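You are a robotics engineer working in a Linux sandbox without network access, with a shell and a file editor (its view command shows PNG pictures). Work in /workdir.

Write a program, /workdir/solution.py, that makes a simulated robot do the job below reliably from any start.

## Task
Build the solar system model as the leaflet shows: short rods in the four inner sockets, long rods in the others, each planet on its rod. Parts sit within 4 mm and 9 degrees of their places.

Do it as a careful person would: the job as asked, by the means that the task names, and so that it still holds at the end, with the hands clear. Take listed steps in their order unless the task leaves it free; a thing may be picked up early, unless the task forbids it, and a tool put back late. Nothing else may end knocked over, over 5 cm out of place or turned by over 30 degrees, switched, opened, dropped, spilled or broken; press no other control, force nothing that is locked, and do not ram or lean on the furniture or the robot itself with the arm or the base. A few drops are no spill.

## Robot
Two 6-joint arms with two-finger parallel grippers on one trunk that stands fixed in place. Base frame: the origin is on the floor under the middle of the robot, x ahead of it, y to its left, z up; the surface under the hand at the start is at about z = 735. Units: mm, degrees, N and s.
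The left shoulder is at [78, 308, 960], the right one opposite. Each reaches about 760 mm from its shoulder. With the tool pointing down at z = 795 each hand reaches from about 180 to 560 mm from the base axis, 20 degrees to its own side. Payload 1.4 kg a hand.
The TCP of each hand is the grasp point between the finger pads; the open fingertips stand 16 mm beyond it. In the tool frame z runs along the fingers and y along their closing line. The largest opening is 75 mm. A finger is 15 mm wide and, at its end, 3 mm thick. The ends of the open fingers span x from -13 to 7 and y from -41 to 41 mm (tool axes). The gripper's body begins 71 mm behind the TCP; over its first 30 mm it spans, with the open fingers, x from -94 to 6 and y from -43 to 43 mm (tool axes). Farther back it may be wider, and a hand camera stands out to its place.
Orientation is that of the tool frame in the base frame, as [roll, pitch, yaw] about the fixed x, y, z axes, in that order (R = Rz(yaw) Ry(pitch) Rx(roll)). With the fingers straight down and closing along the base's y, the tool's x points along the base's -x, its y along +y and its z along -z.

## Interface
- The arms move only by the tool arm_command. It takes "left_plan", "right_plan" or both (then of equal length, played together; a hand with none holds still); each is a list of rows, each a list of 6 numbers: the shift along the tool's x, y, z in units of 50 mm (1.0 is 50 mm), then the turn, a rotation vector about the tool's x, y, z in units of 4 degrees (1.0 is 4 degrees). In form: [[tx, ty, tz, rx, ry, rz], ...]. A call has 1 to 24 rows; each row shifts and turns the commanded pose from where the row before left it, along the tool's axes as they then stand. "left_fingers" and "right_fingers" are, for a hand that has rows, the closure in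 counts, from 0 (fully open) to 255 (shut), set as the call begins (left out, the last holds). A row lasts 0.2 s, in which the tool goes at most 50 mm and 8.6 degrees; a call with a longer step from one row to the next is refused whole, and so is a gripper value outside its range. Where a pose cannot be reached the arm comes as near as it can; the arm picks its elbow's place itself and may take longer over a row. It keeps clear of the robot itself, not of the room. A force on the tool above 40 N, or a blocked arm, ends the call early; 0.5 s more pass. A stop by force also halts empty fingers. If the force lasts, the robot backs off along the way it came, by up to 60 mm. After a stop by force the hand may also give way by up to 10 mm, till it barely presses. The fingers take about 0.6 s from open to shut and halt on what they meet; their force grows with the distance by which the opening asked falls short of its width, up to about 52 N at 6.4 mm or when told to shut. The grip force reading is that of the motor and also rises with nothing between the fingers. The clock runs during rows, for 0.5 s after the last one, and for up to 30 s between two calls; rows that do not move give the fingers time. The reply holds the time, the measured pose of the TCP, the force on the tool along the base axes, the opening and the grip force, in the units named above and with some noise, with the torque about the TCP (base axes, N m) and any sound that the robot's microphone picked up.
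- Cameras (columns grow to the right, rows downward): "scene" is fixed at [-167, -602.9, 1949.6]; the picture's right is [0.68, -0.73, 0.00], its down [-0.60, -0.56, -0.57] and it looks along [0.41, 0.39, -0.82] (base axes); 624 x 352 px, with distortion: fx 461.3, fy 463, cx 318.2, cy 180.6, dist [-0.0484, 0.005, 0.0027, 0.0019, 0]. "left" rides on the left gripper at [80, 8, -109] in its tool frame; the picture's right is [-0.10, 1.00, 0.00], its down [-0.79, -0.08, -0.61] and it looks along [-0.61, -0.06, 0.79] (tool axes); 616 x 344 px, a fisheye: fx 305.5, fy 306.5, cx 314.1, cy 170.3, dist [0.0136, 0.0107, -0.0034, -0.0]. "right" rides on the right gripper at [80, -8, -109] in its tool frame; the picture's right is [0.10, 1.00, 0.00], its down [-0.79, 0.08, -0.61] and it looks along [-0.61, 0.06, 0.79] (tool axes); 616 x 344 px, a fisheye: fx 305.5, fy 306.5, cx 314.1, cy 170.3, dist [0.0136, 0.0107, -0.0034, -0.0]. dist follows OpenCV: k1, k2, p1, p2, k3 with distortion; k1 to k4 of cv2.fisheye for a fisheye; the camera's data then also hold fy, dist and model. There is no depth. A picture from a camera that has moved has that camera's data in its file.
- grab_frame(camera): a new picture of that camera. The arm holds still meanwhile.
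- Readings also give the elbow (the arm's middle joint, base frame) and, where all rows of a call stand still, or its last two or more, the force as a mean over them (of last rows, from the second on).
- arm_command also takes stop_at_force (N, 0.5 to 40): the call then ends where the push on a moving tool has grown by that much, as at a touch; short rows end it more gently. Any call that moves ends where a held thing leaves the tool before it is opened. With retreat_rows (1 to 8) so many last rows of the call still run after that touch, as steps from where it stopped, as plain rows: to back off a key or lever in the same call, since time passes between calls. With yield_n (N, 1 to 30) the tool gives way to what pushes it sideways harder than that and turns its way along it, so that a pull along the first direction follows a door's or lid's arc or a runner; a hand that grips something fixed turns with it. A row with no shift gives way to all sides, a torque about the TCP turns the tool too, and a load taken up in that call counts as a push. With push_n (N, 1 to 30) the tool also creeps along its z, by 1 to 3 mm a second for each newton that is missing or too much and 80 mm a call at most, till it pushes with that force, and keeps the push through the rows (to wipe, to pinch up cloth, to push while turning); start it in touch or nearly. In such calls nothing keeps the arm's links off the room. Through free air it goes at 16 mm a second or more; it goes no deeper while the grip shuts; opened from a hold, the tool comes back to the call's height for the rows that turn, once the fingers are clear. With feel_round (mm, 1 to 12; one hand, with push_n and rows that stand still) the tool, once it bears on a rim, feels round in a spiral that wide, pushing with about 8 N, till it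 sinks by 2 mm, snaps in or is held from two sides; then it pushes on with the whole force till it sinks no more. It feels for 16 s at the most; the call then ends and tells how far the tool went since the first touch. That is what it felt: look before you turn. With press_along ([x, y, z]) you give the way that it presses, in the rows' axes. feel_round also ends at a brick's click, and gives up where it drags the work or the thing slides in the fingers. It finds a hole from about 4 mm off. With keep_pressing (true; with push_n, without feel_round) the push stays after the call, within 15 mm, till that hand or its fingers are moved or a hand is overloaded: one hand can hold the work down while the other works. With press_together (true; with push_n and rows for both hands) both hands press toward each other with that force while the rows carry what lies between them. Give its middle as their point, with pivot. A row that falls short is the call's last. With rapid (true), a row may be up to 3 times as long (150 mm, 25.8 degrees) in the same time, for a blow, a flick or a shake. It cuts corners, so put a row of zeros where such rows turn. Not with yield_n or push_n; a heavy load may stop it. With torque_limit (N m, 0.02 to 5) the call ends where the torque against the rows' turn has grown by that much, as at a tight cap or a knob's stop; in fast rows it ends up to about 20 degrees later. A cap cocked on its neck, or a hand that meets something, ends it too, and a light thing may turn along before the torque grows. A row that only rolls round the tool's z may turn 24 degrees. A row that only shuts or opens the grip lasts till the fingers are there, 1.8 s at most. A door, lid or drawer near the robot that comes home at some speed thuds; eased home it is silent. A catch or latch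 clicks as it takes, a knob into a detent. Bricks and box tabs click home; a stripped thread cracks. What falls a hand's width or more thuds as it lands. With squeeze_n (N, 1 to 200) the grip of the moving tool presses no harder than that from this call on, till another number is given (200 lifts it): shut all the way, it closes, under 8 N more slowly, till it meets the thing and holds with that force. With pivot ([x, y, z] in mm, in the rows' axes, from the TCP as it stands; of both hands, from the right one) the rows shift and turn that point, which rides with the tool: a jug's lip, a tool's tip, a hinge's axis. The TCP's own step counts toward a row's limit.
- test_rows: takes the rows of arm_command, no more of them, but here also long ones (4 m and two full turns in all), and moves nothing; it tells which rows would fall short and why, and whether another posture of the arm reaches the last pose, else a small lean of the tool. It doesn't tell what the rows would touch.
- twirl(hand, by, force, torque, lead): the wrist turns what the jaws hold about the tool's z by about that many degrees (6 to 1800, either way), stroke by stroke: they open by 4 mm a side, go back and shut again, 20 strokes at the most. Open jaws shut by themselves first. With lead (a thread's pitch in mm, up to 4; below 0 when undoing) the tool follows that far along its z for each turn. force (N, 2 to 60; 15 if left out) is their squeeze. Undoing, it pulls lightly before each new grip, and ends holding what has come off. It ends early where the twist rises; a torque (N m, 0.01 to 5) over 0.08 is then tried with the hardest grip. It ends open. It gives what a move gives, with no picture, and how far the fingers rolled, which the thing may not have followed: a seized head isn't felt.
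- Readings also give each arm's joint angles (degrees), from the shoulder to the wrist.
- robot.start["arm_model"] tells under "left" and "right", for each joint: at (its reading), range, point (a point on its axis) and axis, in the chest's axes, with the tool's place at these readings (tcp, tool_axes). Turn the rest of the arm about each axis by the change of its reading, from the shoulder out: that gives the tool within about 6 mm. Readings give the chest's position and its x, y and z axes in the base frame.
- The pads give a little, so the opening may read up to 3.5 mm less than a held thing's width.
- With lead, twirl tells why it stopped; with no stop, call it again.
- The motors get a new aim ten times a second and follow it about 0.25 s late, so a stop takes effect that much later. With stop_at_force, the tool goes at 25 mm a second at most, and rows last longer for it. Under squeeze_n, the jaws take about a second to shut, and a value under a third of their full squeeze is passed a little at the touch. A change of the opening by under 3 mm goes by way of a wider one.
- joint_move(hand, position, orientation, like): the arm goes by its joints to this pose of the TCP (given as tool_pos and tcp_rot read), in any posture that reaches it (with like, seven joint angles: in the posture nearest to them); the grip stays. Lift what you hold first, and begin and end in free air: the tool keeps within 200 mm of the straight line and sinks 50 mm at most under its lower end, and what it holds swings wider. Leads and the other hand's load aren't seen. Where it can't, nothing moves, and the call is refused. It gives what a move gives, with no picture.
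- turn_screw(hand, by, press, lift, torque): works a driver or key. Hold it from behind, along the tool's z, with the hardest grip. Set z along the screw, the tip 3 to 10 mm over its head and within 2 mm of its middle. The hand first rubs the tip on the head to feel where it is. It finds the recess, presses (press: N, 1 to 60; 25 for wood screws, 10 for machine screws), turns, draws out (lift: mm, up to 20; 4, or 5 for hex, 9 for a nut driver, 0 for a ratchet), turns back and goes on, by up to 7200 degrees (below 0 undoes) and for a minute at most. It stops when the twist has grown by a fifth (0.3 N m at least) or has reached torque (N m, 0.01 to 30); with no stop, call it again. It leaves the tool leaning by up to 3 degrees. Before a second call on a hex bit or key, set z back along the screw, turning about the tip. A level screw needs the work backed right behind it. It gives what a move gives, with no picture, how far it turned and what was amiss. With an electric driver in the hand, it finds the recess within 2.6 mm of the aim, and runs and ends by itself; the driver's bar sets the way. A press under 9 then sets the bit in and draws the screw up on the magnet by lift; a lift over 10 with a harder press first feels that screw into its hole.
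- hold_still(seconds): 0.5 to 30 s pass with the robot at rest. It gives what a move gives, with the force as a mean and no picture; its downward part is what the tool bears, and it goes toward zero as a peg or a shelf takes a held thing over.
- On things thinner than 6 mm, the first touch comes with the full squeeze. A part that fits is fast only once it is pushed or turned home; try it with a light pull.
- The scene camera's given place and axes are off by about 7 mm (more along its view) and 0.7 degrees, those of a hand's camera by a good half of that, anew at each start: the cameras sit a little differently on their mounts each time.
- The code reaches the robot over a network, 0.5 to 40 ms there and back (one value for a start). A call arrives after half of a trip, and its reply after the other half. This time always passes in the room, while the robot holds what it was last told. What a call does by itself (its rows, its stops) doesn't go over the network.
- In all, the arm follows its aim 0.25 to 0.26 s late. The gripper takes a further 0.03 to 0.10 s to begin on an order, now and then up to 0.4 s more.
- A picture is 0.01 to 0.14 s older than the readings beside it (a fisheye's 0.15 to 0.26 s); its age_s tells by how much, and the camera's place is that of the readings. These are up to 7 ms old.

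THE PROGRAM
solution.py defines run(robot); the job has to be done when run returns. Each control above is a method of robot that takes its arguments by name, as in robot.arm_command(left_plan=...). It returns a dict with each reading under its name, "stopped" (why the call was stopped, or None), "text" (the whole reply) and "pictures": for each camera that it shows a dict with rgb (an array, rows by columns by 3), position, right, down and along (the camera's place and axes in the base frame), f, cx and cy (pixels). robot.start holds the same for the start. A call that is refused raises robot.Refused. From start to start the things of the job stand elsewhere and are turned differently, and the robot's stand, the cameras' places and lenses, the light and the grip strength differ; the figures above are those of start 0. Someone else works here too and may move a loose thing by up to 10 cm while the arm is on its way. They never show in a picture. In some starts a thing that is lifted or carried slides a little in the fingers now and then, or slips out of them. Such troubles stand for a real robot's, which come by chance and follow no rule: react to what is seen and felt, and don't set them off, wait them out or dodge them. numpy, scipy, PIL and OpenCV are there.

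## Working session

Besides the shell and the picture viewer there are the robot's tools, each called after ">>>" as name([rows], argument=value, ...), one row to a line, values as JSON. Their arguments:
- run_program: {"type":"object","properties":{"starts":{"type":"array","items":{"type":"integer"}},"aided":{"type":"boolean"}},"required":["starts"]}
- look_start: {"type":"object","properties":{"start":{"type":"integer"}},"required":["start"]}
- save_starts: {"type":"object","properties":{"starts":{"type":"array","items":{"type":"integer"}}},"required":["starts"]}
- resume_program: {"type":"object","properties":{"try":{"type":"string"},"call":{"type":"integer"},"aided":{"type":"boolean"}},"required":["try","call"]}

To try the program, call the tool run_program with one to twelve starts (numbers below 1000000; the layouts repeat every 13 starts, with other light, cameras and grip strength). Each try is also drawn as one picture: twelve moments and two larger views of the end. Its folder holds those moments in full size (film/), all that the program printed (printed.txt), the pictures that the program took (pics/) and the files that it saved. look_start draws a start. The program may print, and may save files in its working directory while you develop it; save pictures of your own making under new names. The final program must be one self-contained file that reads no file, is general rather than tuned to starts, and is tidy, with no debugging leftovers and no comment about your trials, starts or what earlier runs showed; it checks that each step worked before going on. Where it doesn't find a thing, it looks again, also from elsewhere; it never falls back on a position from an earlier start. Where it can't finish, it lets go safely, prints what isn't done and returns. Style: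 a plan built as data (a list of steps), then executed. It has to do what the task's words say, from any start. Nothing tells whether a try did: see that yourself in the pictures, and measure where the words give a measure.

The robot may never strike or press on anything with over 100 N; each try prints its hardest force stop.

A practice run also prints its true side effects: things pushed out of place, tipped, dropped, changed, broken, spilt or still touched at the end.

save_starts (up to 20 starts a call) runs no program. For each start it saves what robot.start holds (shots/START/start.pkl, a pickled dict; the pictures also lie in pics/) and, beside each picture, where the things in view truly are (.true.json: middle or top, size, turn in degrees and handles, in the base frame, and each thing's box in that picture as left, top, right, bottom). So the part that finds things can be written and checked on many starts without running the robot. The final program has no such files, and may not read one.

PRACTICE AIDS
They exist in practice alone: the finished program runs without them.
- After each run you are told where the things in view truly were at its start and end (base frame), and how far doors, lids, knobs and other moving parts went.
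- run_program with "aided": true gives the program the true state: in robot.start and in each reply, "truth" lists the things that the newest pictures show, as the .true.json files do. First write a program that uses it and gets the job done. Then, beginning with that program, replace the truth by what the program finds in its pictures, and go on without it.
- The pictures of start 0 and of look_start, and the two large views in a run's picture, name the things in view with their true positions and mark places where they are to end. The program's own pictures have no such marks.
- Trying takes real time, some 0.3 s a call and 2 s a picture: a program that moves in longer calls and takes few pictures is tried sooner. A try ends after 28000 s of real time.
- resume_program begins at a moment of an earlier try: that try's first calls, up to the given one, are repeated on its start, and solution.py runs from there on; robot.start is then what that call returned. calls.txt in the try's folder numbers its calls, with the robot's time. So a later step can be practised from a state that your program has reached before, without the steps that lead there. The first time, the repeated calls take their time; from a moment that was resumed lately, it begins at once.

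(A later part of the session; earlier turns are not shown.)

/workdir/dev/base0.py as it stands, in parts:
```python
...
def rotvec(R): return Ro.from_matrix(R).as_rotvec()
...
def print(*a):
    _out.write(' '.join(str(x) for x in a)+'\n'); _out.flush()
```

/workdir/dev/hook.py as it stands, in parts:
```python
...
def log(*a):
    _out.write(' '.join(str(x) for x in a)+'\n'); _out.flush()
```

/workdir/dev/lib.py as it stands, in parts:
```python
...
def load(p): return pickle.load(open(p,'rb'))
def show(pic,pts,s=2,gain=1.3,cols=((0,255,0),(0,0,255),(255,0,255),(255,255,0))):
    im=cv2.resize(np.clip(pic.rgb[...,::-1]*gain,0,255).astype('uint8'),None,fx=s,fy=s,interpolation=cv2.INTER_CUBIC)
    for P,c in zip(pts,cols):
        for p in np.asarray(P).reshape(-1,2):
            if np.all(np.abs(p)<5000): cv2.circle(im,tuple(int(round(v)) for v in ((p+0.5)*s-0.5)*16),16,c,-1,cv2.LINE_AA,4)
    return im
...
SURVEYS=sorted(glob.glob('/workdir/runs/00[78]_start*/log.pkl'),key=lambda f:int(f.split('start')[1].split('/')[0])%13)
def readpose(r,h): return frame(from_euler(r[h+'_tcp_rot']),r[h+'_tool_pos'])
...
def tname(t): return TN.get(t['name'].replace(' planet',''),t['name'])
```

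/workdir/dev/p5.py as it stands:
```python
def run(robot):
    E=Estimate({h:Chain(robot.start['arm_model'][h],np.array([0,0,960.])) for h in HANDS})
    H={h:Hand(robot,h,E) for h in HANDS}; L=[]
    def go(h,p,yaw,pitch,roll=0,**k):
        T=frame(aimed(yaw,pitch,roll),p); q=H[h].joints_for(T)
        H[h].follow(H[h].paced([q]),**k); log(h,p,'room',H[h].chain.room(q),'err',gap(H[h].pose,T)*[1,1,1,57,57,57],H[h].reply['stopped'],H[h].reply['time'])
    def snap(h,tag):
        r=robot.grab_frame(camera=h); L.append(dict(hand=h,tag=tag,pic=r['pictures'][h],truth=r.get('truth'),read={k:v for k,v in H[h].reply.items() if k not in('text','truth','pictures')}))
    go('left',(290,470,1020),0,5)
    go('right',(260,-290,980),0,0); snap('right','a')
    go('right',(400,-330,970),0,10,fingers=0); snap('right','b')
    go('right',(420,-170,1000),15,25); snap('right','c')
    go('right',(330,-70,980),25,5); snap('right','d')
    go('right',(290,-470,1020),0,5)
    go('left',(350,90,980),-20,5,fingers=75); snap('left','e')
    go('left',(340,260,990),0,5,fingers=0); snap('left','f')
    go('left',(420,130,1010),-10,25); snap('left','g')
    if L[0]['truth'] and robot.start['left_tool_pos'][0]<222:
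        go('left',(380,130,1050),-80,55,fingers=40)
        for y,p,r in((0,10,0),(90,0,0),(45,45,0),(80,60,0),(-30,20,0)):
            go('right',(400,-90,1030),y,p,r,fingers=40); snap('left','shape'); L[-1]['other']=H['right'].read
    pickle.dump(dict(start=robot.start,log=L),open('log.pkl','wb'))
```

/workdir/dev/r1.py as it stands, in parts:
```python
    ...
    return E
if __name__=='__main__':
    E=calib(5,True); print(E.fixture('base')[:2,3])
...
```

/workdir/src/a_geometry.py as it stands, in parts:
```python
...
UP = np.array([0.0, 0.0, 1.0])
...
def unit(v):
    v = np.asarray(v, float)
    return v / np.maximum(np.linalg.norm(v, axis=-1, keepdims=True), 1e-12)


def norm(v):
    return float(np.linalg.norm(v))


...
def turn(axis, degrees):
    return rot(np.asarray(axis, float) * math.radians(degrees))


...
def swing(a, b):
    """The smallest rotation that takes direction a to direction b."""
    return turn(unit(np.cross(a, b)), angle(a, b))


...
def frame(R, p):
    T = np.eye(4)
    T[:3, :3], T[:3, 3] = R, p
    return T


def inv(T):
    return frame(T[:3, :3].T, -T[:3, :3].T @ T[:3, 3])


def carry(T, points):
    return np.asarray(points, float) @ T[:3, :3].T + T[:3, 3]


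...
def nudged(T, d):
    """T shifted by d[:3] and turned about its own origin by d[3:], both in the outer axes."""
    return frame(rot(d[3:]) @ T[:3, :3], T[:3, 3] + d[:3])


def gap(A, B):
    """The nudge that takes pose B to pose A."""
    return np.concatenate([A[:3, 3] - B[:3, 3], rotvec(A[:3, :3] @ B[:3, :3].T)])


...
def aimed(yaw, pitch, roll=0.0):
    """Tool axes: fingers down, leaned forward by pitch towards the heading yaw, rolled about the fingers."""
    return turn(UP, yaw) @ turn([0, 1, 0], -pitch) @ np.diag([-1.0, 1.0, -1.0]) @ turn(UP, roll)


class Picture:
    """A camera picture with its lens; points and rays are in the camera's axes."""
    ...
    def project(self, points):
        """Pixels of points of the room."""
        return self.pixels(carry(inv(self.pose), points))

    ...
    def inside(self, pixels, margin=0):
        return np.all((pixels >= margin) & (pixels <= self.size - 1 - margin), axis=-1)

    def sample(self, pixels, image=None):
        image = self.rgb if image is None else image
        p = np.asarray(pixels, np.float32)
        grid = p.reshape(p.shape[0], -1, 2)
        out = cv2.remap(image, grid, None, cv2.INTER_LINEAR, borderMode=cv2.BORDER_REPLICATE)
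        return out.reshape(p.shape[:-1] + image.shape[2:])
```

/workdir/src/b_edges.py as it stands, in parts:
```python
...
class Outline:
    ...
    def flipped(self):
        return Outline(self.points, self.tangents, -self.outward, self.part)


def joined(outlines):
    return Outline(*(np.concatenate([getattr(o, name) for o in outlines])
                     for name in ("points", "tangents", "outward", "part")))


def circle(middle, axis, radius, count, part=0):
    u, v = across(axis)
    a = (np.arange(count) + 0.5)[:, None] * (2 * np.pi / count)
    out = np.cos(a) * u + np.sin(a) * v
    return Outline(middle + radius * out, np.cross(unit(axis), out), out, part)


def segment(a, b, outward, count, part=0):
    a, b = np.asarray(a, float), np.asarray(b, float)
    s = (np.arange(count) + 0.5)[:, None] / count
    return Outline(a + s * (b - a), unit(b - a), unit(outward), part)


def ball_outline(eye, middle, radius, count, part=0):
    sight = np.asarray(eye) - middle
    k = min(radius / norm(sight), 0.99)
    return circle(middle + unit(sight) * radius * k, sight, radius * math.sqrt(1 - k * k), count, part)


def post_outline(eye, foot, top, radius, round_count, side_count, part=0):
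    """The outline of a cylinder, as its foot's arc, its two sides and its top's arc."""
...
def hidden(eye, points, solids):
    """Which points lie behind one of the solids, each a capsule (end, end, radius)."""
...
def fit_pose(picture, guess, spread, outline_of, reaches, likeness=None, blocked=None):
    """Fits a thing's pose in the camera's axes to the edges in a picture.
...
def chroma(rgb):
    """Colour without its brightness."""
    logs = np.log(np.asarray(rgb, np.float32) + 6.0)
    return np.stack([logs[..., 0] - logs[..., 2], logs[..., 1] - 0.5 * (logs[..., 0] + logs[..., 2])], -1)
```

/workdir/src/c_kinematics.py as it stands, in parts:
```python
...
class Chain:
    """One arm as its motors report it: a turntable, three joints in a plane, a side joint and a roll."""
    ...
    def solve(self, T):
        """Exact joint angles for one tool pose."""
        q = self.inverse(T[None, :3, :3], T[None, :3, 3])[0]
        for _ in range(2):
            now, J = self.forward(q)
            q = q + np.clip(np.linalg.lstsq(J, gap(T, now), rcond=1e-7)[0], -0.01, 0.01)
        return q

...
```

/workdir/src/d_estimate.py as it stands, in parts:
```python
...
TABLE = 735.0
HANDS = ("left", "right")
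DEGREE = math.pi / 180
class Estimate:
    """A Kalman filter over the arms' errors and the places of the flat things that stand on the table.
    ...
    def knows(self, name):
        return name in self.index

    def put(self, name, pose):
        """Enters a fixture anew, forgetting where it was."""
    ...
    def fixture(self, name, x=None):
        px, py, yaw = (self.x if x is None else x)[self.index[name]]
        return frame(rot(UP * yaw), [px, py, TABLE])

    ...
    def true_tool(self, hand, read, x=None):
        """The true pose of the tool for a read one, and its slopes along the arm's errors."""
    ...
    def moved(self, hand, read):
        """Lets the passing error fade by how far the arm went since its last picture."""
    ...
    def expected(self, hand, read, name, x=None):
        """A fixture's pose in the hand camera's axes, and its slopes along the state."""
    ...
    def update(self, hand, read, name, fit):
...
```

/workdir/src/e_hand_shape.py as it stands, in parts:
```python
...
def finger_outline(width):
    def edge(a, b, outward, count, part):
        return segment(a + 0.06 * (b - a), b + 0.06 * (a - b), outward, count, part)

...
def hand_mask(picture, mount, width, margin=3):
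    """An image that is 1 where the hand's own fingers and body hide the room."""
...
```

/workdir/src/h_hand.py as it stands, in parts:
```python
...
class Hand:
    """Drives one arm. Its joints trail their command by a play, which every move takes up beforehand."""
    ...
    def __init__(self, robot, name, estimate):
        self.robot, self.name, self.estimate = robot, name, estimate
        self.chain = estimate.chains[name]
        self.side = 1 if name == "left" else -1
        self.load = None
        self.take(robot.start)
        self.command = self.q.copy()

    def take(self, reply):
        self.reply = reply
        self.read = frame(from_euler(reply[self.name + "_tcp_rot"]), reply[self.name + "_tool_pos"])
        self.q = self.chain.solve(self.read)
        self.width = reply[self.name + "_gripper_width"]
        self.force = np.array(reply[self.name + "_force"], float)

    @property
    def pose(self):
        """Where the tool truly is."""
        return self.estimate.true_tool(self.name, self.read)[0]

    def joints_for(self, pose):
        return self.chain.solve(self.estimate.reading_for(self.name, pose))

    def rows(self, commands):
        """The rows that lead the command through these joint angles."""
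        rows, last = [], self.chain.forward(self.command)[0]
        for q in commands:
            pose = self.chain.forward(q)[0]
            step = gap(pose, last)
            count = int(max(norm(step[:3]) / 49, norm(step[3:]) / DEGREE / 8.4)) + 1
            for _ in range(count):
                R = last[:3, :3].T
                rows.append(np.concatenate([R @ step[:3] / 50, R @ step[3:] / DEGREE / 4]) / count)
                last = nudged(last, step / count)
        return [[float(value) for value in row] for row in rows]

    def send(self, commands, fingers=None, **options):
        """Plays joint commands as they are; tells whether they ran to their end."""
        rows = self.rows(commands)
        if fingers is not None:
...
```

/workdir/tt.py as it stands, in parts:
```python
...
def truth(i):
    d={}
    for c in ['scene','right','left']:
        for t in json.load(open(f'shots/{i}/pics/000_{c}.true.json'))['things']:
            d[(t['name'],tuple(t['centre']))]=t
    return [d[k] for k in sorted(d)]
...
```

```bash
cd /workdir; cat > src/f_things.py <<'E'


# ---------------------------------------------------------------- the things of the job

WOOD = np.array([170.0, 150.0, 120.0])
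SOCKETS = {"Mercury": (-11.84, 54.88), "Venus": (-43.03, -50.43), "Earth": (-73.77, 19.18), "Mars": (28.68, -81.60),
           "Jupiter": (66.16, 71.67), "Saturn": (101.64, -38.40), "Uranus": (-75.00, 91.65),
           "Neptune": (-38.46, -121.57)}


def at(xy, z):
    return np.array([xy[0], xy[1], z], float)


def ramp(value, zero, one):
    return np.clip((value - zero) / (one - zero), 0, 1)


class View(Picture):
    """A picture of a hand's camera, balanced so that the table has its usual colour."""

    def __init__(self, data, hand):
        super().__init__(data)
        self.hand, self.width = hand.name, hand.width
        self.read = self.given @ inv(hand.given_mount)
        self.raw = self.rgb
        self.prepare(hand.balance, hand.estimate.mount[hand.name])

    def prepare(self, balance, mount):
        self.rgb = (self.raw * balance).astype(np.float32)
        smooth = cv2.GaussianBlur(self.rgb, (0, 0), 0.7)
        self.warmth, self.green = np.moveaxis(chroma(smooth), -1, 0).copy()
        self.light = np.log((smooth.mean(2) + 6) / np.float32(WOOD.mean() + 6))
        self.blocked = hand_mask(self, mount, self.width)

    def cool(self):
        return -self.warmth / 0.4

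    def navy(self):
        return ramp(self.warmth, -0.15, -0.4) * ramp(self.light, -0.3, -0.6)

    def slate(self):
        return ramp(self.warmth, 0.1, -0.1) * ramp(self.warmth, -0.65, -0.45) * ramp(self.green, -0.08, -0.02)

    def orange(self):
        return ramp(self.warmth, 0.8, 1.3)

    def white(self):
        return ramp(self.warmth, 0.3, 0.18) * ramp(self.light, -0.3, -0.05)


class Base:
    """The disc with the sun and the eight sockets."""

    name, yaws = "base", [0]
    RADIUS, TOP, SOCKET_TOP, SOCKET_RADIUS = 140.0, 17.3, 33.6, 7.25
    SUN, SUN_RADIUS = np.array([0.0, 0.0, 30.0]), 32.0
    likeness = staticmethod(View.cool)

    def patches(self):
        """Points where a colour is expected (weight over 0) or not expected, for the first search."""
        def ring(*radii):
            return np.vstack([circle(np.zeros(3), UP, radius, 24).points for radius in radii])
        return [(View.navy, self.TOP, ring(65, 95, 120), 0.45), (View.navy, self.TOP, ring(165), -0.3),
                (View.orange, 35, ring(8, 18), 0.25)]

    def outline(self, eye, sockets=True):
        sun = ball_outline(eye, self.SUN, self.SUN_RADIUS, 60, 9).flipped()
        edges = [circle(UP * self.TOP, UP, self.RADIUS, 200, 8), sun[sun.points[:, 2] > self.TOP]]
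        for i, xy in enumerate(SOCKETS.values() if sockets else ()):
            post = post_outline(eye, at(xy, self.TOP), at(xy, self.SOCKET_TOP), self.SOCKET_RADIUS, 24, 5, i)
            edges += [edge.flipped() for edge in post]
        return joined(edges)

    def solids(self):
        return [(self.SUN, self.SUN, self.SUN_RADIUS - 0.5)] + [
            (at(xy, self.TOP), at(xy, self.SOCKET_TOP - 5), self.SOCKET_RADIUS - 0.5) for xy in SOCKETS.values()]

    def distance(self, p):
        return slab_distance(np.hypot(p[..., 0], p[..., 1]) - self.RADIUS, p[..., 2] - self.TOP)


def slab_distance(aside, above):
    return np.where((aside > 0) & (above > 0), np.hypot(aside, above), np.maximum(aside, above))


class Board:
    """A flat board with eight wooden posts on it."""

    TOP, yaws = 8.0, range(-90, 90, 4)
    likeness = staticmethod(View.cool)

    def __init__(self, name, half, places, posts):
        self.name, self.half, self.posts = name, np.array(half), posts
        self.places = list(itertools.product(*places))

    def patches(self):
        def border(by):
            x, y = self.half + by
            return np.array([(a * x, b * y, 0) for a in np.linspace(-1, 1, 11) for b in np.linspace(-1, 1, 5)
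                             if abs(a) == 1 or abs(b) == 1])
        return [(View.slate, self.TOP, np.vstack([border(-8), border(-45)]), 0.55),
                (View.slate, self.TOP, border(12), -0.45)]

    def outline(self, eye):
        edges = []
        for k, way in enumerate(np.array([[1.0, 0, 0], [-1, 0, 0], [0, 1, 0], [0, -1, 0]])):
            out, length = self.half[k // 2], self.half[1 - k // 2]
            middle, along = way * out + UP * (0 if eye @ way > out else self.TOP), np.cross(UP, way) * (length - 2)
            edges.append(segment(middle - along, middle + along, way, int(length / 5), 8 + k))
        low, high, radius = self.posts[0]
        for i, xy in enumerate(self.places):
            post = post_outline(eye, at(xy, low), at(xy, high), radius, 20, int((high - low) / 4), i)
            edges += [edge.flipped() for edge in post[:3 if len(self.posts) == 1 else 2]]
        return joined(edges)

    def solids(self):
        return [(at(xy, low), at(xy, high - 0.6 * radius), radius - 0.5)
                for xy in self.places for low, high, radius in self.posts]

    def distance(self, p):
        return slab_distance((np.abs(p[..., :2]) - self.half).max(-1), p[..., 2] - self.TOP)


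class Leaflet:
    """The leaning board with the leaflet; its origin is the middle of its lower edge."""

    name, yaws = "leaflet", range(-48, 49, 4)
    HALF, FOOT, RISE = 211.5, np.array([0.0, 0.0, 3.0]), np.array([149.5, 0.0, 262.0])

    @staticmethod
    def likeness(view):
        return (view.light - 1.5 * view.warmth) / 0.3

    def patches(self):
        def row(share, ys):
            return np.array([self.FOOT + share * self.RISE + [0, y, 0] for y in ys])
        lower = np.linspace(-200, 200, 21)
        patches = [(View.white, 12, row(0.035, lower), 0.25), (View.white, 0, row(-0.08, lower), -0.25)]
        for share in (0.1, 0.25, 0.45, 0.7):
            z = self.FOOT[2] + share * self.RISE[2]
            patches += [(View.white, z, row(share, [-203, -140, -70, 0, 70, 140, 203]), 0.0625),
                        (View.white, z, row(share, [-235, -223, 223, 235]), -0.0625)]
        return patches

    def outline(self, eye):
        a, b = self.FOOT + [0, self.HALF, 0], self.FOOT - [0, self.HALF, 0]
        return joined([segment(a, b, -self.RISE, 50, 0), segment(a + self.RISE, b + self.RISE, self.RISE, 40, 1),
                       segment(a, a + self.RISE, [0, 1, 0], 40, 2), segment(b, b + self.RISE, [0, -1, 0], 40, 3)])

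    def solids(self):
        return []

    def distance(self, p):
        face = unit(np.cross(self.RISE, [0, 1, 0]))
        before = np.maximum((p - self.FOOT) @ face + 0 * p[..., 0], p[..., 2] - self.FOOT[2] - self.RISE[2])
        return slab_distance(np.abs(p[..., 1]) - self.HALF, before)


BASE, LEAFLET = Base(), Leaflet()
RACK = Board("rack", (119.6, 54.4), ((-90, -30, 30, 90), (-30, 30)), [(8, 24, 7.4)])
TRAY = Board("tray", (149.2, 79.4), ((-114, -38, 38, 114), (-43, 43)), [(8, 16, 7.14), (16, 24, 3.9)])
FIXTURES = (BASE, RACK, TRAY, LEAFLET)
E
sed -i 's/(p - self.FOOT) @ face + 0 \* p\[..., 0\]/(p - self.FOOT) @ face/' src/f_things.py
cat > src/g_world.py <<'E'


# ---------------------------------------------------------------- what is known of the table

class World:
    """The fixtures (in the estimate) and the loose parts, and how pictures update them."""

    def __init__(self, estimate):
        self.estimate = estimate
        self.parts = []

    def fixtures(self):
        return [(f, self.estimate.fixture(f.name)) for f in FIXTURES if self.estimate.knows(f.name)]

    def solids(self, without=()):
        """Everything that stands up from the table, as capsules."""
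        solids = [(carry(T, a), carry(T, b), radius) for f, T in self.fixtures() for a, b, radius in f.solids()]
        for part in self.parts:
            if part not in without:
                solids += part.solids(self)
        return solids

    def place(self, view):
        view.pose = self.estimate.true_tool(view.hand, view.read)[0] @ self.estimate.mount[view.hand]
        return view

    def search(self, views, fixture, cell=5.0):
        """The likeliest place of a fixture on the table by its colours, and how well they match (1 at best)."""
        xs, ys = np.arange(0, 1050, cell), np.arange(-750, 750, cell)
        grid = np.stack(np.meshgrid(xs, ys, indexing="ij"), -1)
        layers = []
        for colour, z, points, weight in fixture.patches():
            total, count = np.zeros((2, len(xs), len(ys)), np.float32)
            for view in views:
                pixels = self.place(view).project(np.dstack([grid, np.full(grid.shape[:2], TABLE + z)]))
                seen = view.inside(pixels, 1) & (view.sample(pixels, view.blocked) < 0.5)
                total += seen * (2 * view.sample(pixels, colour(view)) - 1)
                count += seen
            layers.append((np.pad(total / np.maximum(count, 1), 60) * (weight / len(points)), points))
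        best = (-1.0, None)
        for yaw in fixture.yaws:
            score = np.zeros(grid.shape[:2], np.float32)
            for layer, points in layers:
                for i, j in np.round((points @ turn(UP, yaw).T)[:, :2] / cell).astype(int) + 60:
                    score += layer[i:i + len(xs), j:j + len(ys)]
            i, j = np.unravel_index(np.argmax(score), score.shape)
            if score[i, j] > best[0]:
                best = (float(score[i, j]), frame(turn(UP, yaw), [xs[i], ys[j], TABLE]))
        return best

    def fit(self, view, fixture, guess, spread, reaches, **shape):
        """Fits a fixture's outline, as far as nothing hides it, to a picture."""
        to_own = inv(self.estimate.fixture(fixture.name))
        solids = [(carry(to_own, a), carry(to_own, b), radius) for a, b, radius in self.solids()]

        def outline_of(eye):
            outline = fixture.outline(eye, **shape)
            return outline[~hidden(eye, outline.points, solids)]

        return fit_pose(view, guess, spread, outline_of, reaches, fixture.likeness(view), view.blocked)

    def turn_base(self, view, pose):
        """Turns the base about its middle till its sockets lie on the brass spots of the picture."""
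        turns = [frame(turn(UP, yaw), np.zeros(3)) for yaw in np.arange(0, 360, 1.5)]
        spots = np.vstack([circle(at(xy, 28), UP, 4, 6).points for xy in SOCKETS.values()])
        pixels = view.pixels(np.array([carry(pose @ T, spots) for T in turns]))
        brass = view.sample(pixels, ramp(view.warmth, 0.0, 0.5)) * view.inside(pixels) * (
            view.sample(pixels, view.blocked) < 0.5)
        return pose @ turns[np.argmax(brass.sum(1))]

    def track(self, view, fixture, anew=False):
        """Corrects the estimate by a fixture's edges in a picture. Returns the fit, or None if it is poor."""
        self.estimate.moved(view.hand, view.read)
        guess, H = self.estimate.expected(view.hand, view.read, fixture.name)
        spread = 2 * H @ self.estimate.P @ H.T + np.diag([1.0] * 3 + [0.3 * DEGREE] * 3) ** 2
        points = fixture.outline(inv(guess)[:3, 3]).points[::10]
        points = carry(guess, points)[view.inside(view.pixels(carry(guess, points)))]
        if not len(points):
            return None
        moves = np.concatenate([np.tile(np.eye(3), (len(points), 1, 1)),
                                np.cross(np.eye(3), (points - guess[:3, 3])[:, None]).transpose(0, 2, 1)], 2)
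        doubt = np.sqrt(np.einsum("nij,jk,nik->n", moves, spread, moves)) / np.linalg.norm(points, axis=1)
        widest = np.clip(1.5 * view.focal[0] * np.median(doubt), 6, 24)
        reaches = [reach for reach in (24, 16, 12, 8, 6, 4, 3, 2) if reach <= widest]
        if anew and fixture is BASE:
            guess = self.turn_base(view, self.fit(view, BASE, guess, spread, reaches, sockets=False).pose)
            reaches = (6, 4, 3, 2)
        fit = self.fit(view, fixture, guess, spread, reaches)
        if fit.hits < 40 or fit.share < 0.55:
            return None
        if anew:
            self.estimate.put(fixture.name, self.place(view).pose @ fit.pose)
        self.estimate.update(view.hand, view.read, fixture.name, fit)
        self.place(view)
        return fit
E
python3 - <<'E'
s=open('/workdir/src/h_hand.py').read()
s=s.replace("""        self.command = self.q.copy()

    def take(""","""        self.command = self.q.copy()
        self.given_mount = inv(self.read) @ Picture(robot.start["pictures"][name]).given
        self.balance = np.ones(3)
        estimate.mount[name] = self.given_mount

    def calibrate(self, views):
        \"\"\"Learns from these views how the camera sits beside the fingers and what colour cast it has.\"\"\"
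        spread = np.diag([3.5, 2.5, 5.0] + [0.3 * DEGREE] * 3) ** 2
        nominal = inv(self.given_mount)
        prior, pose = np.linalg.inv(spread), nominal
        for reaches in ((20, 14, 10, 8, 6, 4, 3, 2), (4, 3, 2)):
            information, pull = prior, np.zeros(6)
            for view in views:
                dark = -np.log(cv2.GaussianBlur(view.raw, (0, 0), 0.7).max(2) + 10) / 0.6
                fit = fit_pose(view, pose, spread, lambda eye: finger_outline(view.width), reaches, dark)
                if fit.share > 0.6:
                    information = information + fit.information
                    pull = pull + fit.pull + fit.information @ gap(fit.pose, nominal)
            pose = nudged(nominal, np.linalg.solve(information, pull))
        self.estimate.mount[self.name] = inv(pose)
        table = np.mgrid[300:700:8.0, -600:350:8.0, TABLE:TABLE + 1].reshape(3, -1).T
        colours = np.vstack([view.sample(pixels[view.inside(pixels)], view.raw) for view in views
                             for pixels in [view.project(table)] if view.inside(pixels).any()])
        self.balance = WOOD / np.median(colours[colours.sum(1) > np.median(colours.sum(1))], 0)
        for view in views:
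            view.prepare(self.balance, inv(pose))

    def look(self):
        view = View(self.robot.grab_frame(camera=self.name)["pictures"][self.name], self)
        self.read, self.q = view.read, self.chain.solve(view.read)
        return view

    def take(""")
open('/workdir/src/h_hand.py','w').write(s)
E
cat > dev/s1.py <<'E'
from lib import *
import time
class Fake:
    def __init__(s,start): s.start=start
def survey(f,verbose=True):
    L=load(f); R=Fake(L['start'])
    E=Estimate({h:Chain(R.start['arm_model'][h],np.array([0,0,960.])) for h in HANDS}); W=World(E)
    H={h:Hand(R,h,E) for h in HANDS}; V={}; truth={}
    for h in HANDS:
        V[h]=[]
        for e in L['log']:
            for t in e['truth']:
                if 'rod' not in t['name'] or 'board' in t['name']: truth[tname(t)]=t
            if e['hand']==h and e['tag']!='shape': H[h].take(e['read']); v=View(e['pic'],H[h]); v.tag=e['tag']; V[h].append(v)
        H[h].calibrate(V[h])
        if verbose: print(h,'mount',gap(E.mount[h],H[h].given_mount)*[1,1,1,57.3,57.3,57.3])
    out=[]
    for h in ('right','left'):
        sc=[W.search([v],BASE) for v in V[h]]; order=np.argsort([-s[0] for s in sc]); v=V[h][order[0]]
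        if h=='right': E.put('base',sc[order[0]][1]); ft=W.track(v,BASE,anew=True)
        else:
            x,P=E.x.copy(),E.P.copy(); g=sc[order[0]][1]
            E.x[E.index[h][E.SHIFT]]+=E.fixture('base')[:3,3]-g[:3,3]; ft=W.track(v,BASE)
        out.append(f'{h} base {np.array([s[0] for s in sc])} {ft and round(ft.share,2)}')
        for i in order[1:]:
            ft=W.track(V[h][i],BASE); out.append(str(ft and round(ft.share,2)))
    al=V['right']+V['left']
    for fx in (TRAY,RACK,LEAFLET):
        s,T=W.search(al,fx); E.put(fx.name,T); E.P[E.index[fx.name],E.index[fx.name]]=np.array([10,10,.06])**2; out.append(f'\n  {fx.name} {s:.2f} {T[:2,3]}')
        for v in al:
            ft=W.track(v,fx); out.append(str(ft and round(ft.share,2)))
        out.append(str(E.x[E.index[fx.name]]*[1,1,57.3]))
    if verbose: print(f[14:25],*out)
    return L,E,W,H,V,truth
if __name__=='__main__':
    ims=[]
    for f in SURVEYS:
        t0=time.time(); L,E,W,H,V,truth=survey(f)
        b=truth['solar system base']; G=frame(turn(UP,b['yaw']+90),[*b['centre'][:2],735])@inv(E.fixture('base'))
        print('  base',E.x[E.index['base']]*[1,1,57.3],b['centre'],b['yaw']+90,[(n,(G@E.fixture(k))[:2,3]-truth[n]['centre'][:2]) for k,n in(('tray','planet board'),('rack','rod board')) if n in truth],round(time.time()-t0,1))
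        v=W.place(V['right'][2]); ims.append(show(v,[v.project(carry(T,fx.outline(carry(inv(T),v.pose[:3,3])).points)) for fx,T in W.fixtures()],1,1))
    grid(ims,3)
E
python3 dev/s1.py
```

```text
left mount [ 0.59 -3.95 -1.94 -0.11  0.19  0.11]
right mount [ 2.3  -3.71 -9.95 -0.19  0.03  0.11]
008_start13 right base [0.47 0.84 0.63 0.75] 0.89 0.9 0.95 0.9 left base [0.74 0.75 0.58] 0.87 0.85 0.93 
  tray 0.74 [ 460. -395.] 0.87 0.78 None 0.85 0.92 0.9 0.9 [ 461.22 -397.07   -4.93] 
  rack 0.79 [485. 135.] 0.83 0.91 0.81 0.86 0.84 0.88 0.73 [484.99 136.01   3.02] 
  leaflet 0.79 [700. -85.] None 1.0 1.0 1.0 None 1.0 1.0 [702.12 -84.04  -4.97]
  base [493.73 -95.61   4.63] [468.0, -73.0, 766.0] 3.0 [] 6.6
left mount [-7.82 -3.38  7.46  0.03  0.13 -0.01]
right mount [ 2.36  4.12  0.84 -0.14 -0.47  0.48]
007_start1/ right base [0.6  0.58 0.72 0.57] 0.87 0.82 0.85 0.87 left base [0.5  0.59 0.44] 0.86 0.87 0.93 
  tray 0.75 [ 480. -190.] 0.86 0.82 0.69 0.79 0.85 0.89 0.83 [ 481.79 -190.37   -1.59] 
  rack 0.68 [510. 340.] 0.87 None 0.88 0.85 0.8 0.85 0.77 [510.93 341.33  -2.18] 
  leaflet 0.76 [700. 105.] 1.0 1.0 0.99 None 1.0 1.0 1.0 [700.87 104.01   1.3 ]
  base [498.94 111.5   -2.01] [501.0, 130.0, 766.0] -4.0 [] 6.4
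left mount [ 2.97  2.63  0.19  0.19 -0.24 -0.09]
right mount [ 4.44  1.64 -2.86 -0.33 -0.25 -0.45]
008_start15 right base [0.71 0.73 0.73 0.71] 0.88 0.89 0.86 0.82 left base [0.71 0.81 0.62] 0.88 0.89 0.93 
  tray 0.77 [ 425. -225.] 0.87 0.85 0.77 0.79 0.83 0.79 0.78 [ 423.27 -225.03    0.22] 
  rack 0.77 [435. 300.] 0.92 0.89 0.81 0.79 0.85 0.87 0.88 [433.28 302.56  -6.72] 
  leaflet 0.77 [645.  30.] 1.0 1.0 0.99 1.0 1.0 1.0 1.0 [648.92  37.92  -6.01]
  base [439.89  61.54  -1.82] [464.0, 70.0, 766.0] -5.0 [] 5.8
left mount [-0.96 -4.86  2.9  -0.03 -0.17 -0.06]
right mount [ 2.03 -3.98 -0.84 -0.04 -0.33 -0.12]
008_start16 right base [0.68 0.68 0.77 0.71] 0.85 0.86 0.81 0.81 left base [0.69 0.77 0.5 ] 0.91 0.91 0.95 
  tray 0.76 [ 440. -170.] 0.92 0.86 0.88 0.79 0.88 0.89 0.86 [ 440.2  -170.01    0.01] 
  rack 0.76 [450. 370.] 0.86 None 0.88 0.82 0.81 0.89 None [447.01 369.55  -1.27] 
  leaflet 0.73 [665.  50.] None 0.97 0.98 0.95 0.95 0.96 0.98 [667.77  55.59  -2.37]
  base [469.54 102.85   2.4 ] [474.0, 104.0, 766.0] 0.0 [] 5.2
left mount [ 5.73 -1.74  4.67 -0.03 -0.04 -0.23]
right mount [-5.46  0.78  5.12 -0.1  -0.24 -0.17]
007_start4/ right base [0.51 0.8  0.73 0.46] 0.88 0.88 0.86 0.86 left base [0.68 0.8  0.63] 0.87 0.82 0.84 
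  tray 0.76 [ 490. -275.] 0.95 0.93 0.94 0.94 0.81 0.84 0.86 [ 488.68 -275.08    1.16] 
  rack 0.72 [490. 240.] 0.86 0.91 0.85 0.82 0.83 0.84 0.83 [490.83 242.58  -0.88] 
  leaflet 0.78 [755. -25.] None 1.0 0.97 0.97 1.0 1.0 1.0 [755.68 -22.76  -7.2 ]
  base [497.45 -14.02  -6.46] [496.0, 3.0, 766.0] -9.0 [] 5.1
left mount [-0.79 -3.16  2.06  0.1  -0.05 -0.02]
right mount [-0.53 -3.86 -6.99 -0.02 -0.23 -0.01]
008_start18 right base [0.7  0.66 0.58 0.58] 0.88 0.92 0.94 0.93 left base [0.52 0.63 0.18] 0.87 0.89 0.95 
  tray 0.73 [ 385. -340.] 0.69 0.65 None 0.71 0.74 0.72 0.69 [ 384.88 -341.57   -1.01] 
  rack 0.78 [390. 190.] 0.9 0.96 0.83 0.81 0.88 0.77 None [388.58 190.72  -1.42] 
  leaflet 0.80 [ 610. -190.] None 1.0 1.0 1.0 1.0 1.0 1.0 [ 610.78 -186.11   -1.16]
  base [368.33 -38.79   0.37] [374.0, -17.0, 766.0] -1.0 [] 5.0
left mount [ 1.37 -3.09  2.07  0.2  -0.19  0.15]
right mount [ 0.16  1.98 -2.98  0.06 -0.01 -0.06]
008_start19 right base [0.8  0.57 0.39 0.64] 0.89 0.97 0.95 0.98 left base [0.57 0.66 0.18] 0.94 0.95 0.97 
  tray 0.86 [ 340. -275.] 0.82 0.93 None 0.89 0.9 0.89 0.9 [ 340.78 -275.23    0.11] 
  rack 0.83 [335. 250.] 0.89 None 0.84 0.81 0.87 0.88 None [334.55 251.46  -4.51] 
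  leaflet 0.74 [600.  10.] 1.0 1.0 1.0 1.0 1.0 1.0 1.0 [601.85   8.4  -14.62]
  base [357.61  17.57   2.06] [363.0, 22.0, 766.0] -1.0 [] 5.2
left mount [ 0.94 -6.29  2.7   0.24 -0.04 -0.04]
right mount [-3.01  1.59  3.4  -0.36  0.03 -0.12]
008_start20 right base [0.75 0.62 0.57 0.68] 0.85 0.89 0.9 0.87 left base [0.53 0.72 0.26] 0.92 0.93 0.98 
  tray 0.70 [ 380. -205.] 0.73 0.69 None None 0.73 0.7 0.75 [ 379.82 -204.33    0.54] 
  rack 0.82 [385. 335.] 0.91 None 0.85 0.81 0.87 0.86 None [384.12 336.65  -5.08] 
  leaflet 0.79 [620. -45.] 1.0 1.0 1.0 1.0 None 1.0 1.0 [622.11 -45.58   5.25]
  base [393.39  67.74   2.67] [411.0, 51.0, 766.0] -1.0 [] 5.2
left mount [ 3.05  0.67  1.9   0.09  0.02 -0.4 ]
right mount [ 0.73  1.55 -4.29 -0.25  0.03  0.  ]
008_start21 right base [0.74 0.65 0.72 0.75] 0.89 0.81 0.89 0.83 left base [0.61 0.77 0.28] 0.89 0.94 0.94 
  tray 0.85 [ 360. -210.] 0.87 0.92 None 0.92 0.92 0.94 0.94 [ 361.42 -210.33    0.49] 
  rack 0.78 [370. 320.] 0.93 None 0.82 0.84 0.86 0.86 None [368.54 323.3    1.9 ] 
  leaflet 0.80 [605.  65.] None 0.99 1.0 1.0 1.0 1.0 1.0 [609.35  65.22   9.09]
  base [369.87  88.38   0.23] [406.0, 79.0, 766.0] -3.0 [] 5.2
left mount [ 2.83  1.79 -3.59  0.28  0.06  0.19]
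right mount [ 3.44 -4.78 -3.84  0.42 -0.06 -0.15]
008_start22 right base [0.72 0.67 0.63 0.72] 0.86 0.88 0.91 0.93 left base [0.59 0.77 0.39] 0.91 0.92 0.95 
  tray 0.76 [ 390. -235.] 0.83 0.76 None 0.74 0.86 0.83 0.81 [ 389.32 -234.79   -0.61] 
  rack 0.84 [395. 300.] 0.89 None 0.8 0.83 0.85 0.85 None [394.79 301.75  -5.36] 
  leaflet 0.77 [645.  40.] None 0.99 1.0 1.0 1.0 1.0 1.0 [648.14  41.91  -8.01]
  base [408.52  21.47   2.45] [412.0, 37.0, 766.0] 0.0 [] 5.3
left mount [ 4.88  0.39 -3.96 -0.    0.02  0.11]
right mount [ 2.7  -2.07  0.83 -0.21 -0.06  0.04]
008_start23 right base [0.72 0.64 0.37 0.72] 0.83 0.91 0.86 0.95 left base [0.71 0.84 0.54] 0.89 0.9 0.9 
  tray 0.79 [ 380. -300.] 0.84 0.82 None 0.85 0.88 0.68 0.83 [ 380.19 -302.61   -2.09] 
  rack 0.77 [380. 220.] 0.89 0.96 0.79 0.79 0.86 0.82 None [379.15 224.67  -3.71] 
  leaflet 0.78 [ 590. -100.] 1.0 1.0 1.0 1.0 1.0 1.0 1.0 [593.87 -98.06   3.16]
  base [394.2  -16.95   2.83] [409.0, -24.0, 766.0] -1.0 [] 4.6
left mount [ 1.34 -1.5  -2.45 -0.18  0.06 -0.06]
right mount [-1.02  2.    1.27 -0.23 -0.13  0.03]
008_start24 right base [0.58 0.76 0.65 0.6 ] 0.86 0.9 0.89 0.85 left base [0.72 0.85 0.61] 0.84 0.83 0.88 
  tray 0.73 [ 440. -265.] 0.9 0.82 None 0.78 0.93 0.79 0.85 [ 438.96 -264.75    0.39] 
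  rack 0.74 [455. 255.] 0.85 0.84 0.81 0.81 0.88 0.86 0.9 [450.56 255.18  -3.94] 
  leaflet 0.79 [695. -10.] None 1.0 1.0 1.0 None 1.0 1.0 [697.64 -10.48   0.17]
  base [451.55  26.44   6.04] [459.0, 20.0, 766.0] 3.0 [] 4.9
left mount [ 2.1   2.65 -0.12  0.07  0.2  -0.05]
right mount [-0.06  1.36  7.32 -0.47 -0.13 -0.25]
008_start25 right base [0.78 0.57 0.55 0.63] 0.88 0.91 0.92 0.93 left base [0.44 0.59 0.22] 0.91 0.92 0.97 
  tray 0.68 [ 400. -220.] 0.9 0.9 None 0.91 0.93 0.57 0.98 [ 399.69 -221.99   -0.1 ] 
  rack 0.71 [405. 290.] 0.91 None 0.89 0.84 0.86 0.85 None [403.42 294.04  -3.95] 
  leaflet 0.65 [600.  55.] 1.0 0.97 0.96 0.94 0.93 0.9 0.94 [600.65  56.44   0.25]
  base [421.42  60.55   3.87] [416.0, 64.0, 766.0] 1.0 [] 4.2
```

```bash
cd /workdir; cat > dev/s2.py <<'E'
from s1 import *
def align(E,L,truth):
    rods=np.mean([t['centre'] for t in {tuple(t['centre']):t for e in L['log'] for t in e['truth'] if t['name'] in('short rod','long rod')}.values()],0)
    A=np.array([E.fixture('base')[:3,3],E.fixture('rack')[:3,3]]); B=np.array([[*truth['solar system base']['centre'][:2],735],[*rods[:2],735]])
    R=swing(A[1]-A[0],B[1]-B[0]); return frame(R,B.mean(0)-R@A.mean(0))
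if __name__=='__main__':
  out=[]
  for f in SURVEYS:
    L,E,W,H,V,truth=survey(f,False); G=align(E,L,truth); out.append((L,E,W,V,truth,G))
    s=f[14:25]+f' {np.degrees(rotvec((G@E.fixture("base"))[:3,:3]))[2]-truth["solar system base"]["yaw"]-90:.1f}'
    for h in HANDS:
        rd=readpose(L['start'],h); s+=f' {h} {gap(G@E.true_tool(h,rd)[0],rd)[:3].round(0)}'
        rd=frame(aimed(0,0),[400,150 if h=='left' else -150,800]); s+=f' {gap(G@E.true_tool(h,rd)[0],rd)[:3].round(0)} {np.degrees(E.x[E.index[h]][:6]).round(1)}'
    print(s)
  pickle.dump([(E.x,E.P,E.index,E.mount,G) for L,E,W,V,truth,G in out],open('dev/surveys.pkl','wb'))
E
python3 dev/s2.py
```

```text
008_start13 2.6 left [ 0.  5. -1.] [ 5. -8. -3.] [ 0.3 -1.7 -1.2 -1.7 -1.6  1.1] right [ 1. -1. -0.] [ 3. -0.  1.] [-0.9 -1.3  0.   0.2  1.2 -2. ]
007_start1/ 2.4 left [ 2.  6. -0.] [ 3. -4. -0.] [ 0.2 -2.  -0.8 -0.2 -2.5  1.9] right [  8. -15.   1.] [ 2. -8.  4.] [-0.5 -1.7  0.2  4.   1.7  1.2]
008_start15 2.8 left [1. 5. 0.] [ 6.  4. -1.] [-0.3 -4.  -0.1  5.4 -1.2 -1.6] right [-2.  4.  2.] [-2. -4.  3.] [-0.  -2.2  2.  -1.  -0.4 -0.7]
008_start16 2.3 left [-0.  1. -2.] [ 5. -1. -2.] [ 0.1 -1.8 -0.2  0.4  1.4 -0.9] right [ 0.  0. -2.] [ 3. -2.  2.] [-0.5 -2.2  0.8 -1.4 -0.7 -1.9]
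007_start4/ 2.8 left [ 3. -3.  2.] [ 8. -5. -1.] [ 0.5 -3.5 -1.4  2.7 -0.4  1. ] right [-1.  6.  0.] [-0. -5.  2.] [ 0.1 -2.6  2.1  0.1  1.6 -0.5]
008_start18 2.1 left [-6. -9.  0.] [ 7. -8. -3.] [ 0.1 -3.6 -1.7 -0.9 -2.1 -2.6] right [  2. -12.  -0.] [ 4. -8.  4.] [-0.7 -2.3  0.7  5.5  1.6  0.3]
008_start19 2.6 left [1. 0. 2.] [ 8. -4.  2.] [-0.2 -4.4 -0.4  1.1 -0.3 -2.2] right [ 1.  0. -1.] [ 5.  1. -1.] [-0.  -1.8 -0.9  1.   0.6 -0.8]
008_start20 2.8 left [ 3.  5. -1.] [ 8.  3. -1.] [-0.5 -3.   0.3  4.9  2.5  1.4] right [1. 6. 3.] [6. 6. 3.] [ 0.2 -2.5 -1.5 -0.1  0.6 -0.7]
008_start21 2.4 left [-1. -3.  3.] [2. 0. 1.] [ 0.2 -1.6  0.   1.9  2.  -4.3] right [  5. -10.  -2.] [ 5. -5. -2.] [ 0.7 -2.3 -0.1  5.3  1.5 -2.9]
008_start22 2.7 left [-1.  5.  1.] [3. 2. 0.] [ 0.3 -1.8 -0.1  3.2 -0.9 -1.5] right [-5. -5.  1.] [-0.  2. -0.] [ 0.2 -1.4  0.4 -2.3  2.6 -3.9]
008_start23 3.0 left [4. 8. 1.] [6. 2. 0.] [-0.9 -3.8 -0.2  5.1 -0.2  2.8] right [-2.  2.  1.] [ 5.  2. -0.] [-0.6 -1.9 -1.3  1.9 -2.4  0.4]
008_start24 2.3 left [1. 3. 1.] [9. 1. 3.] [-0.3 -3.4  0.1  4.1  0.4 -0.3] right [-4.  4.  0.] [ 3.  4. -1.] [-0.2 -1.4 -1.2 -0.5 -2.2 -3.8]
008_start25 2.7 left [ 0.  0. -1.] [ 5. -2. -3.] [ 0.2 -3.4 -0.1  1.2  0.1 -0.7] right [-0.  6.  1.] [2. 4. 2.] [ 0.  -1.  -0.4 -2.1  1.7  2.7]
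```

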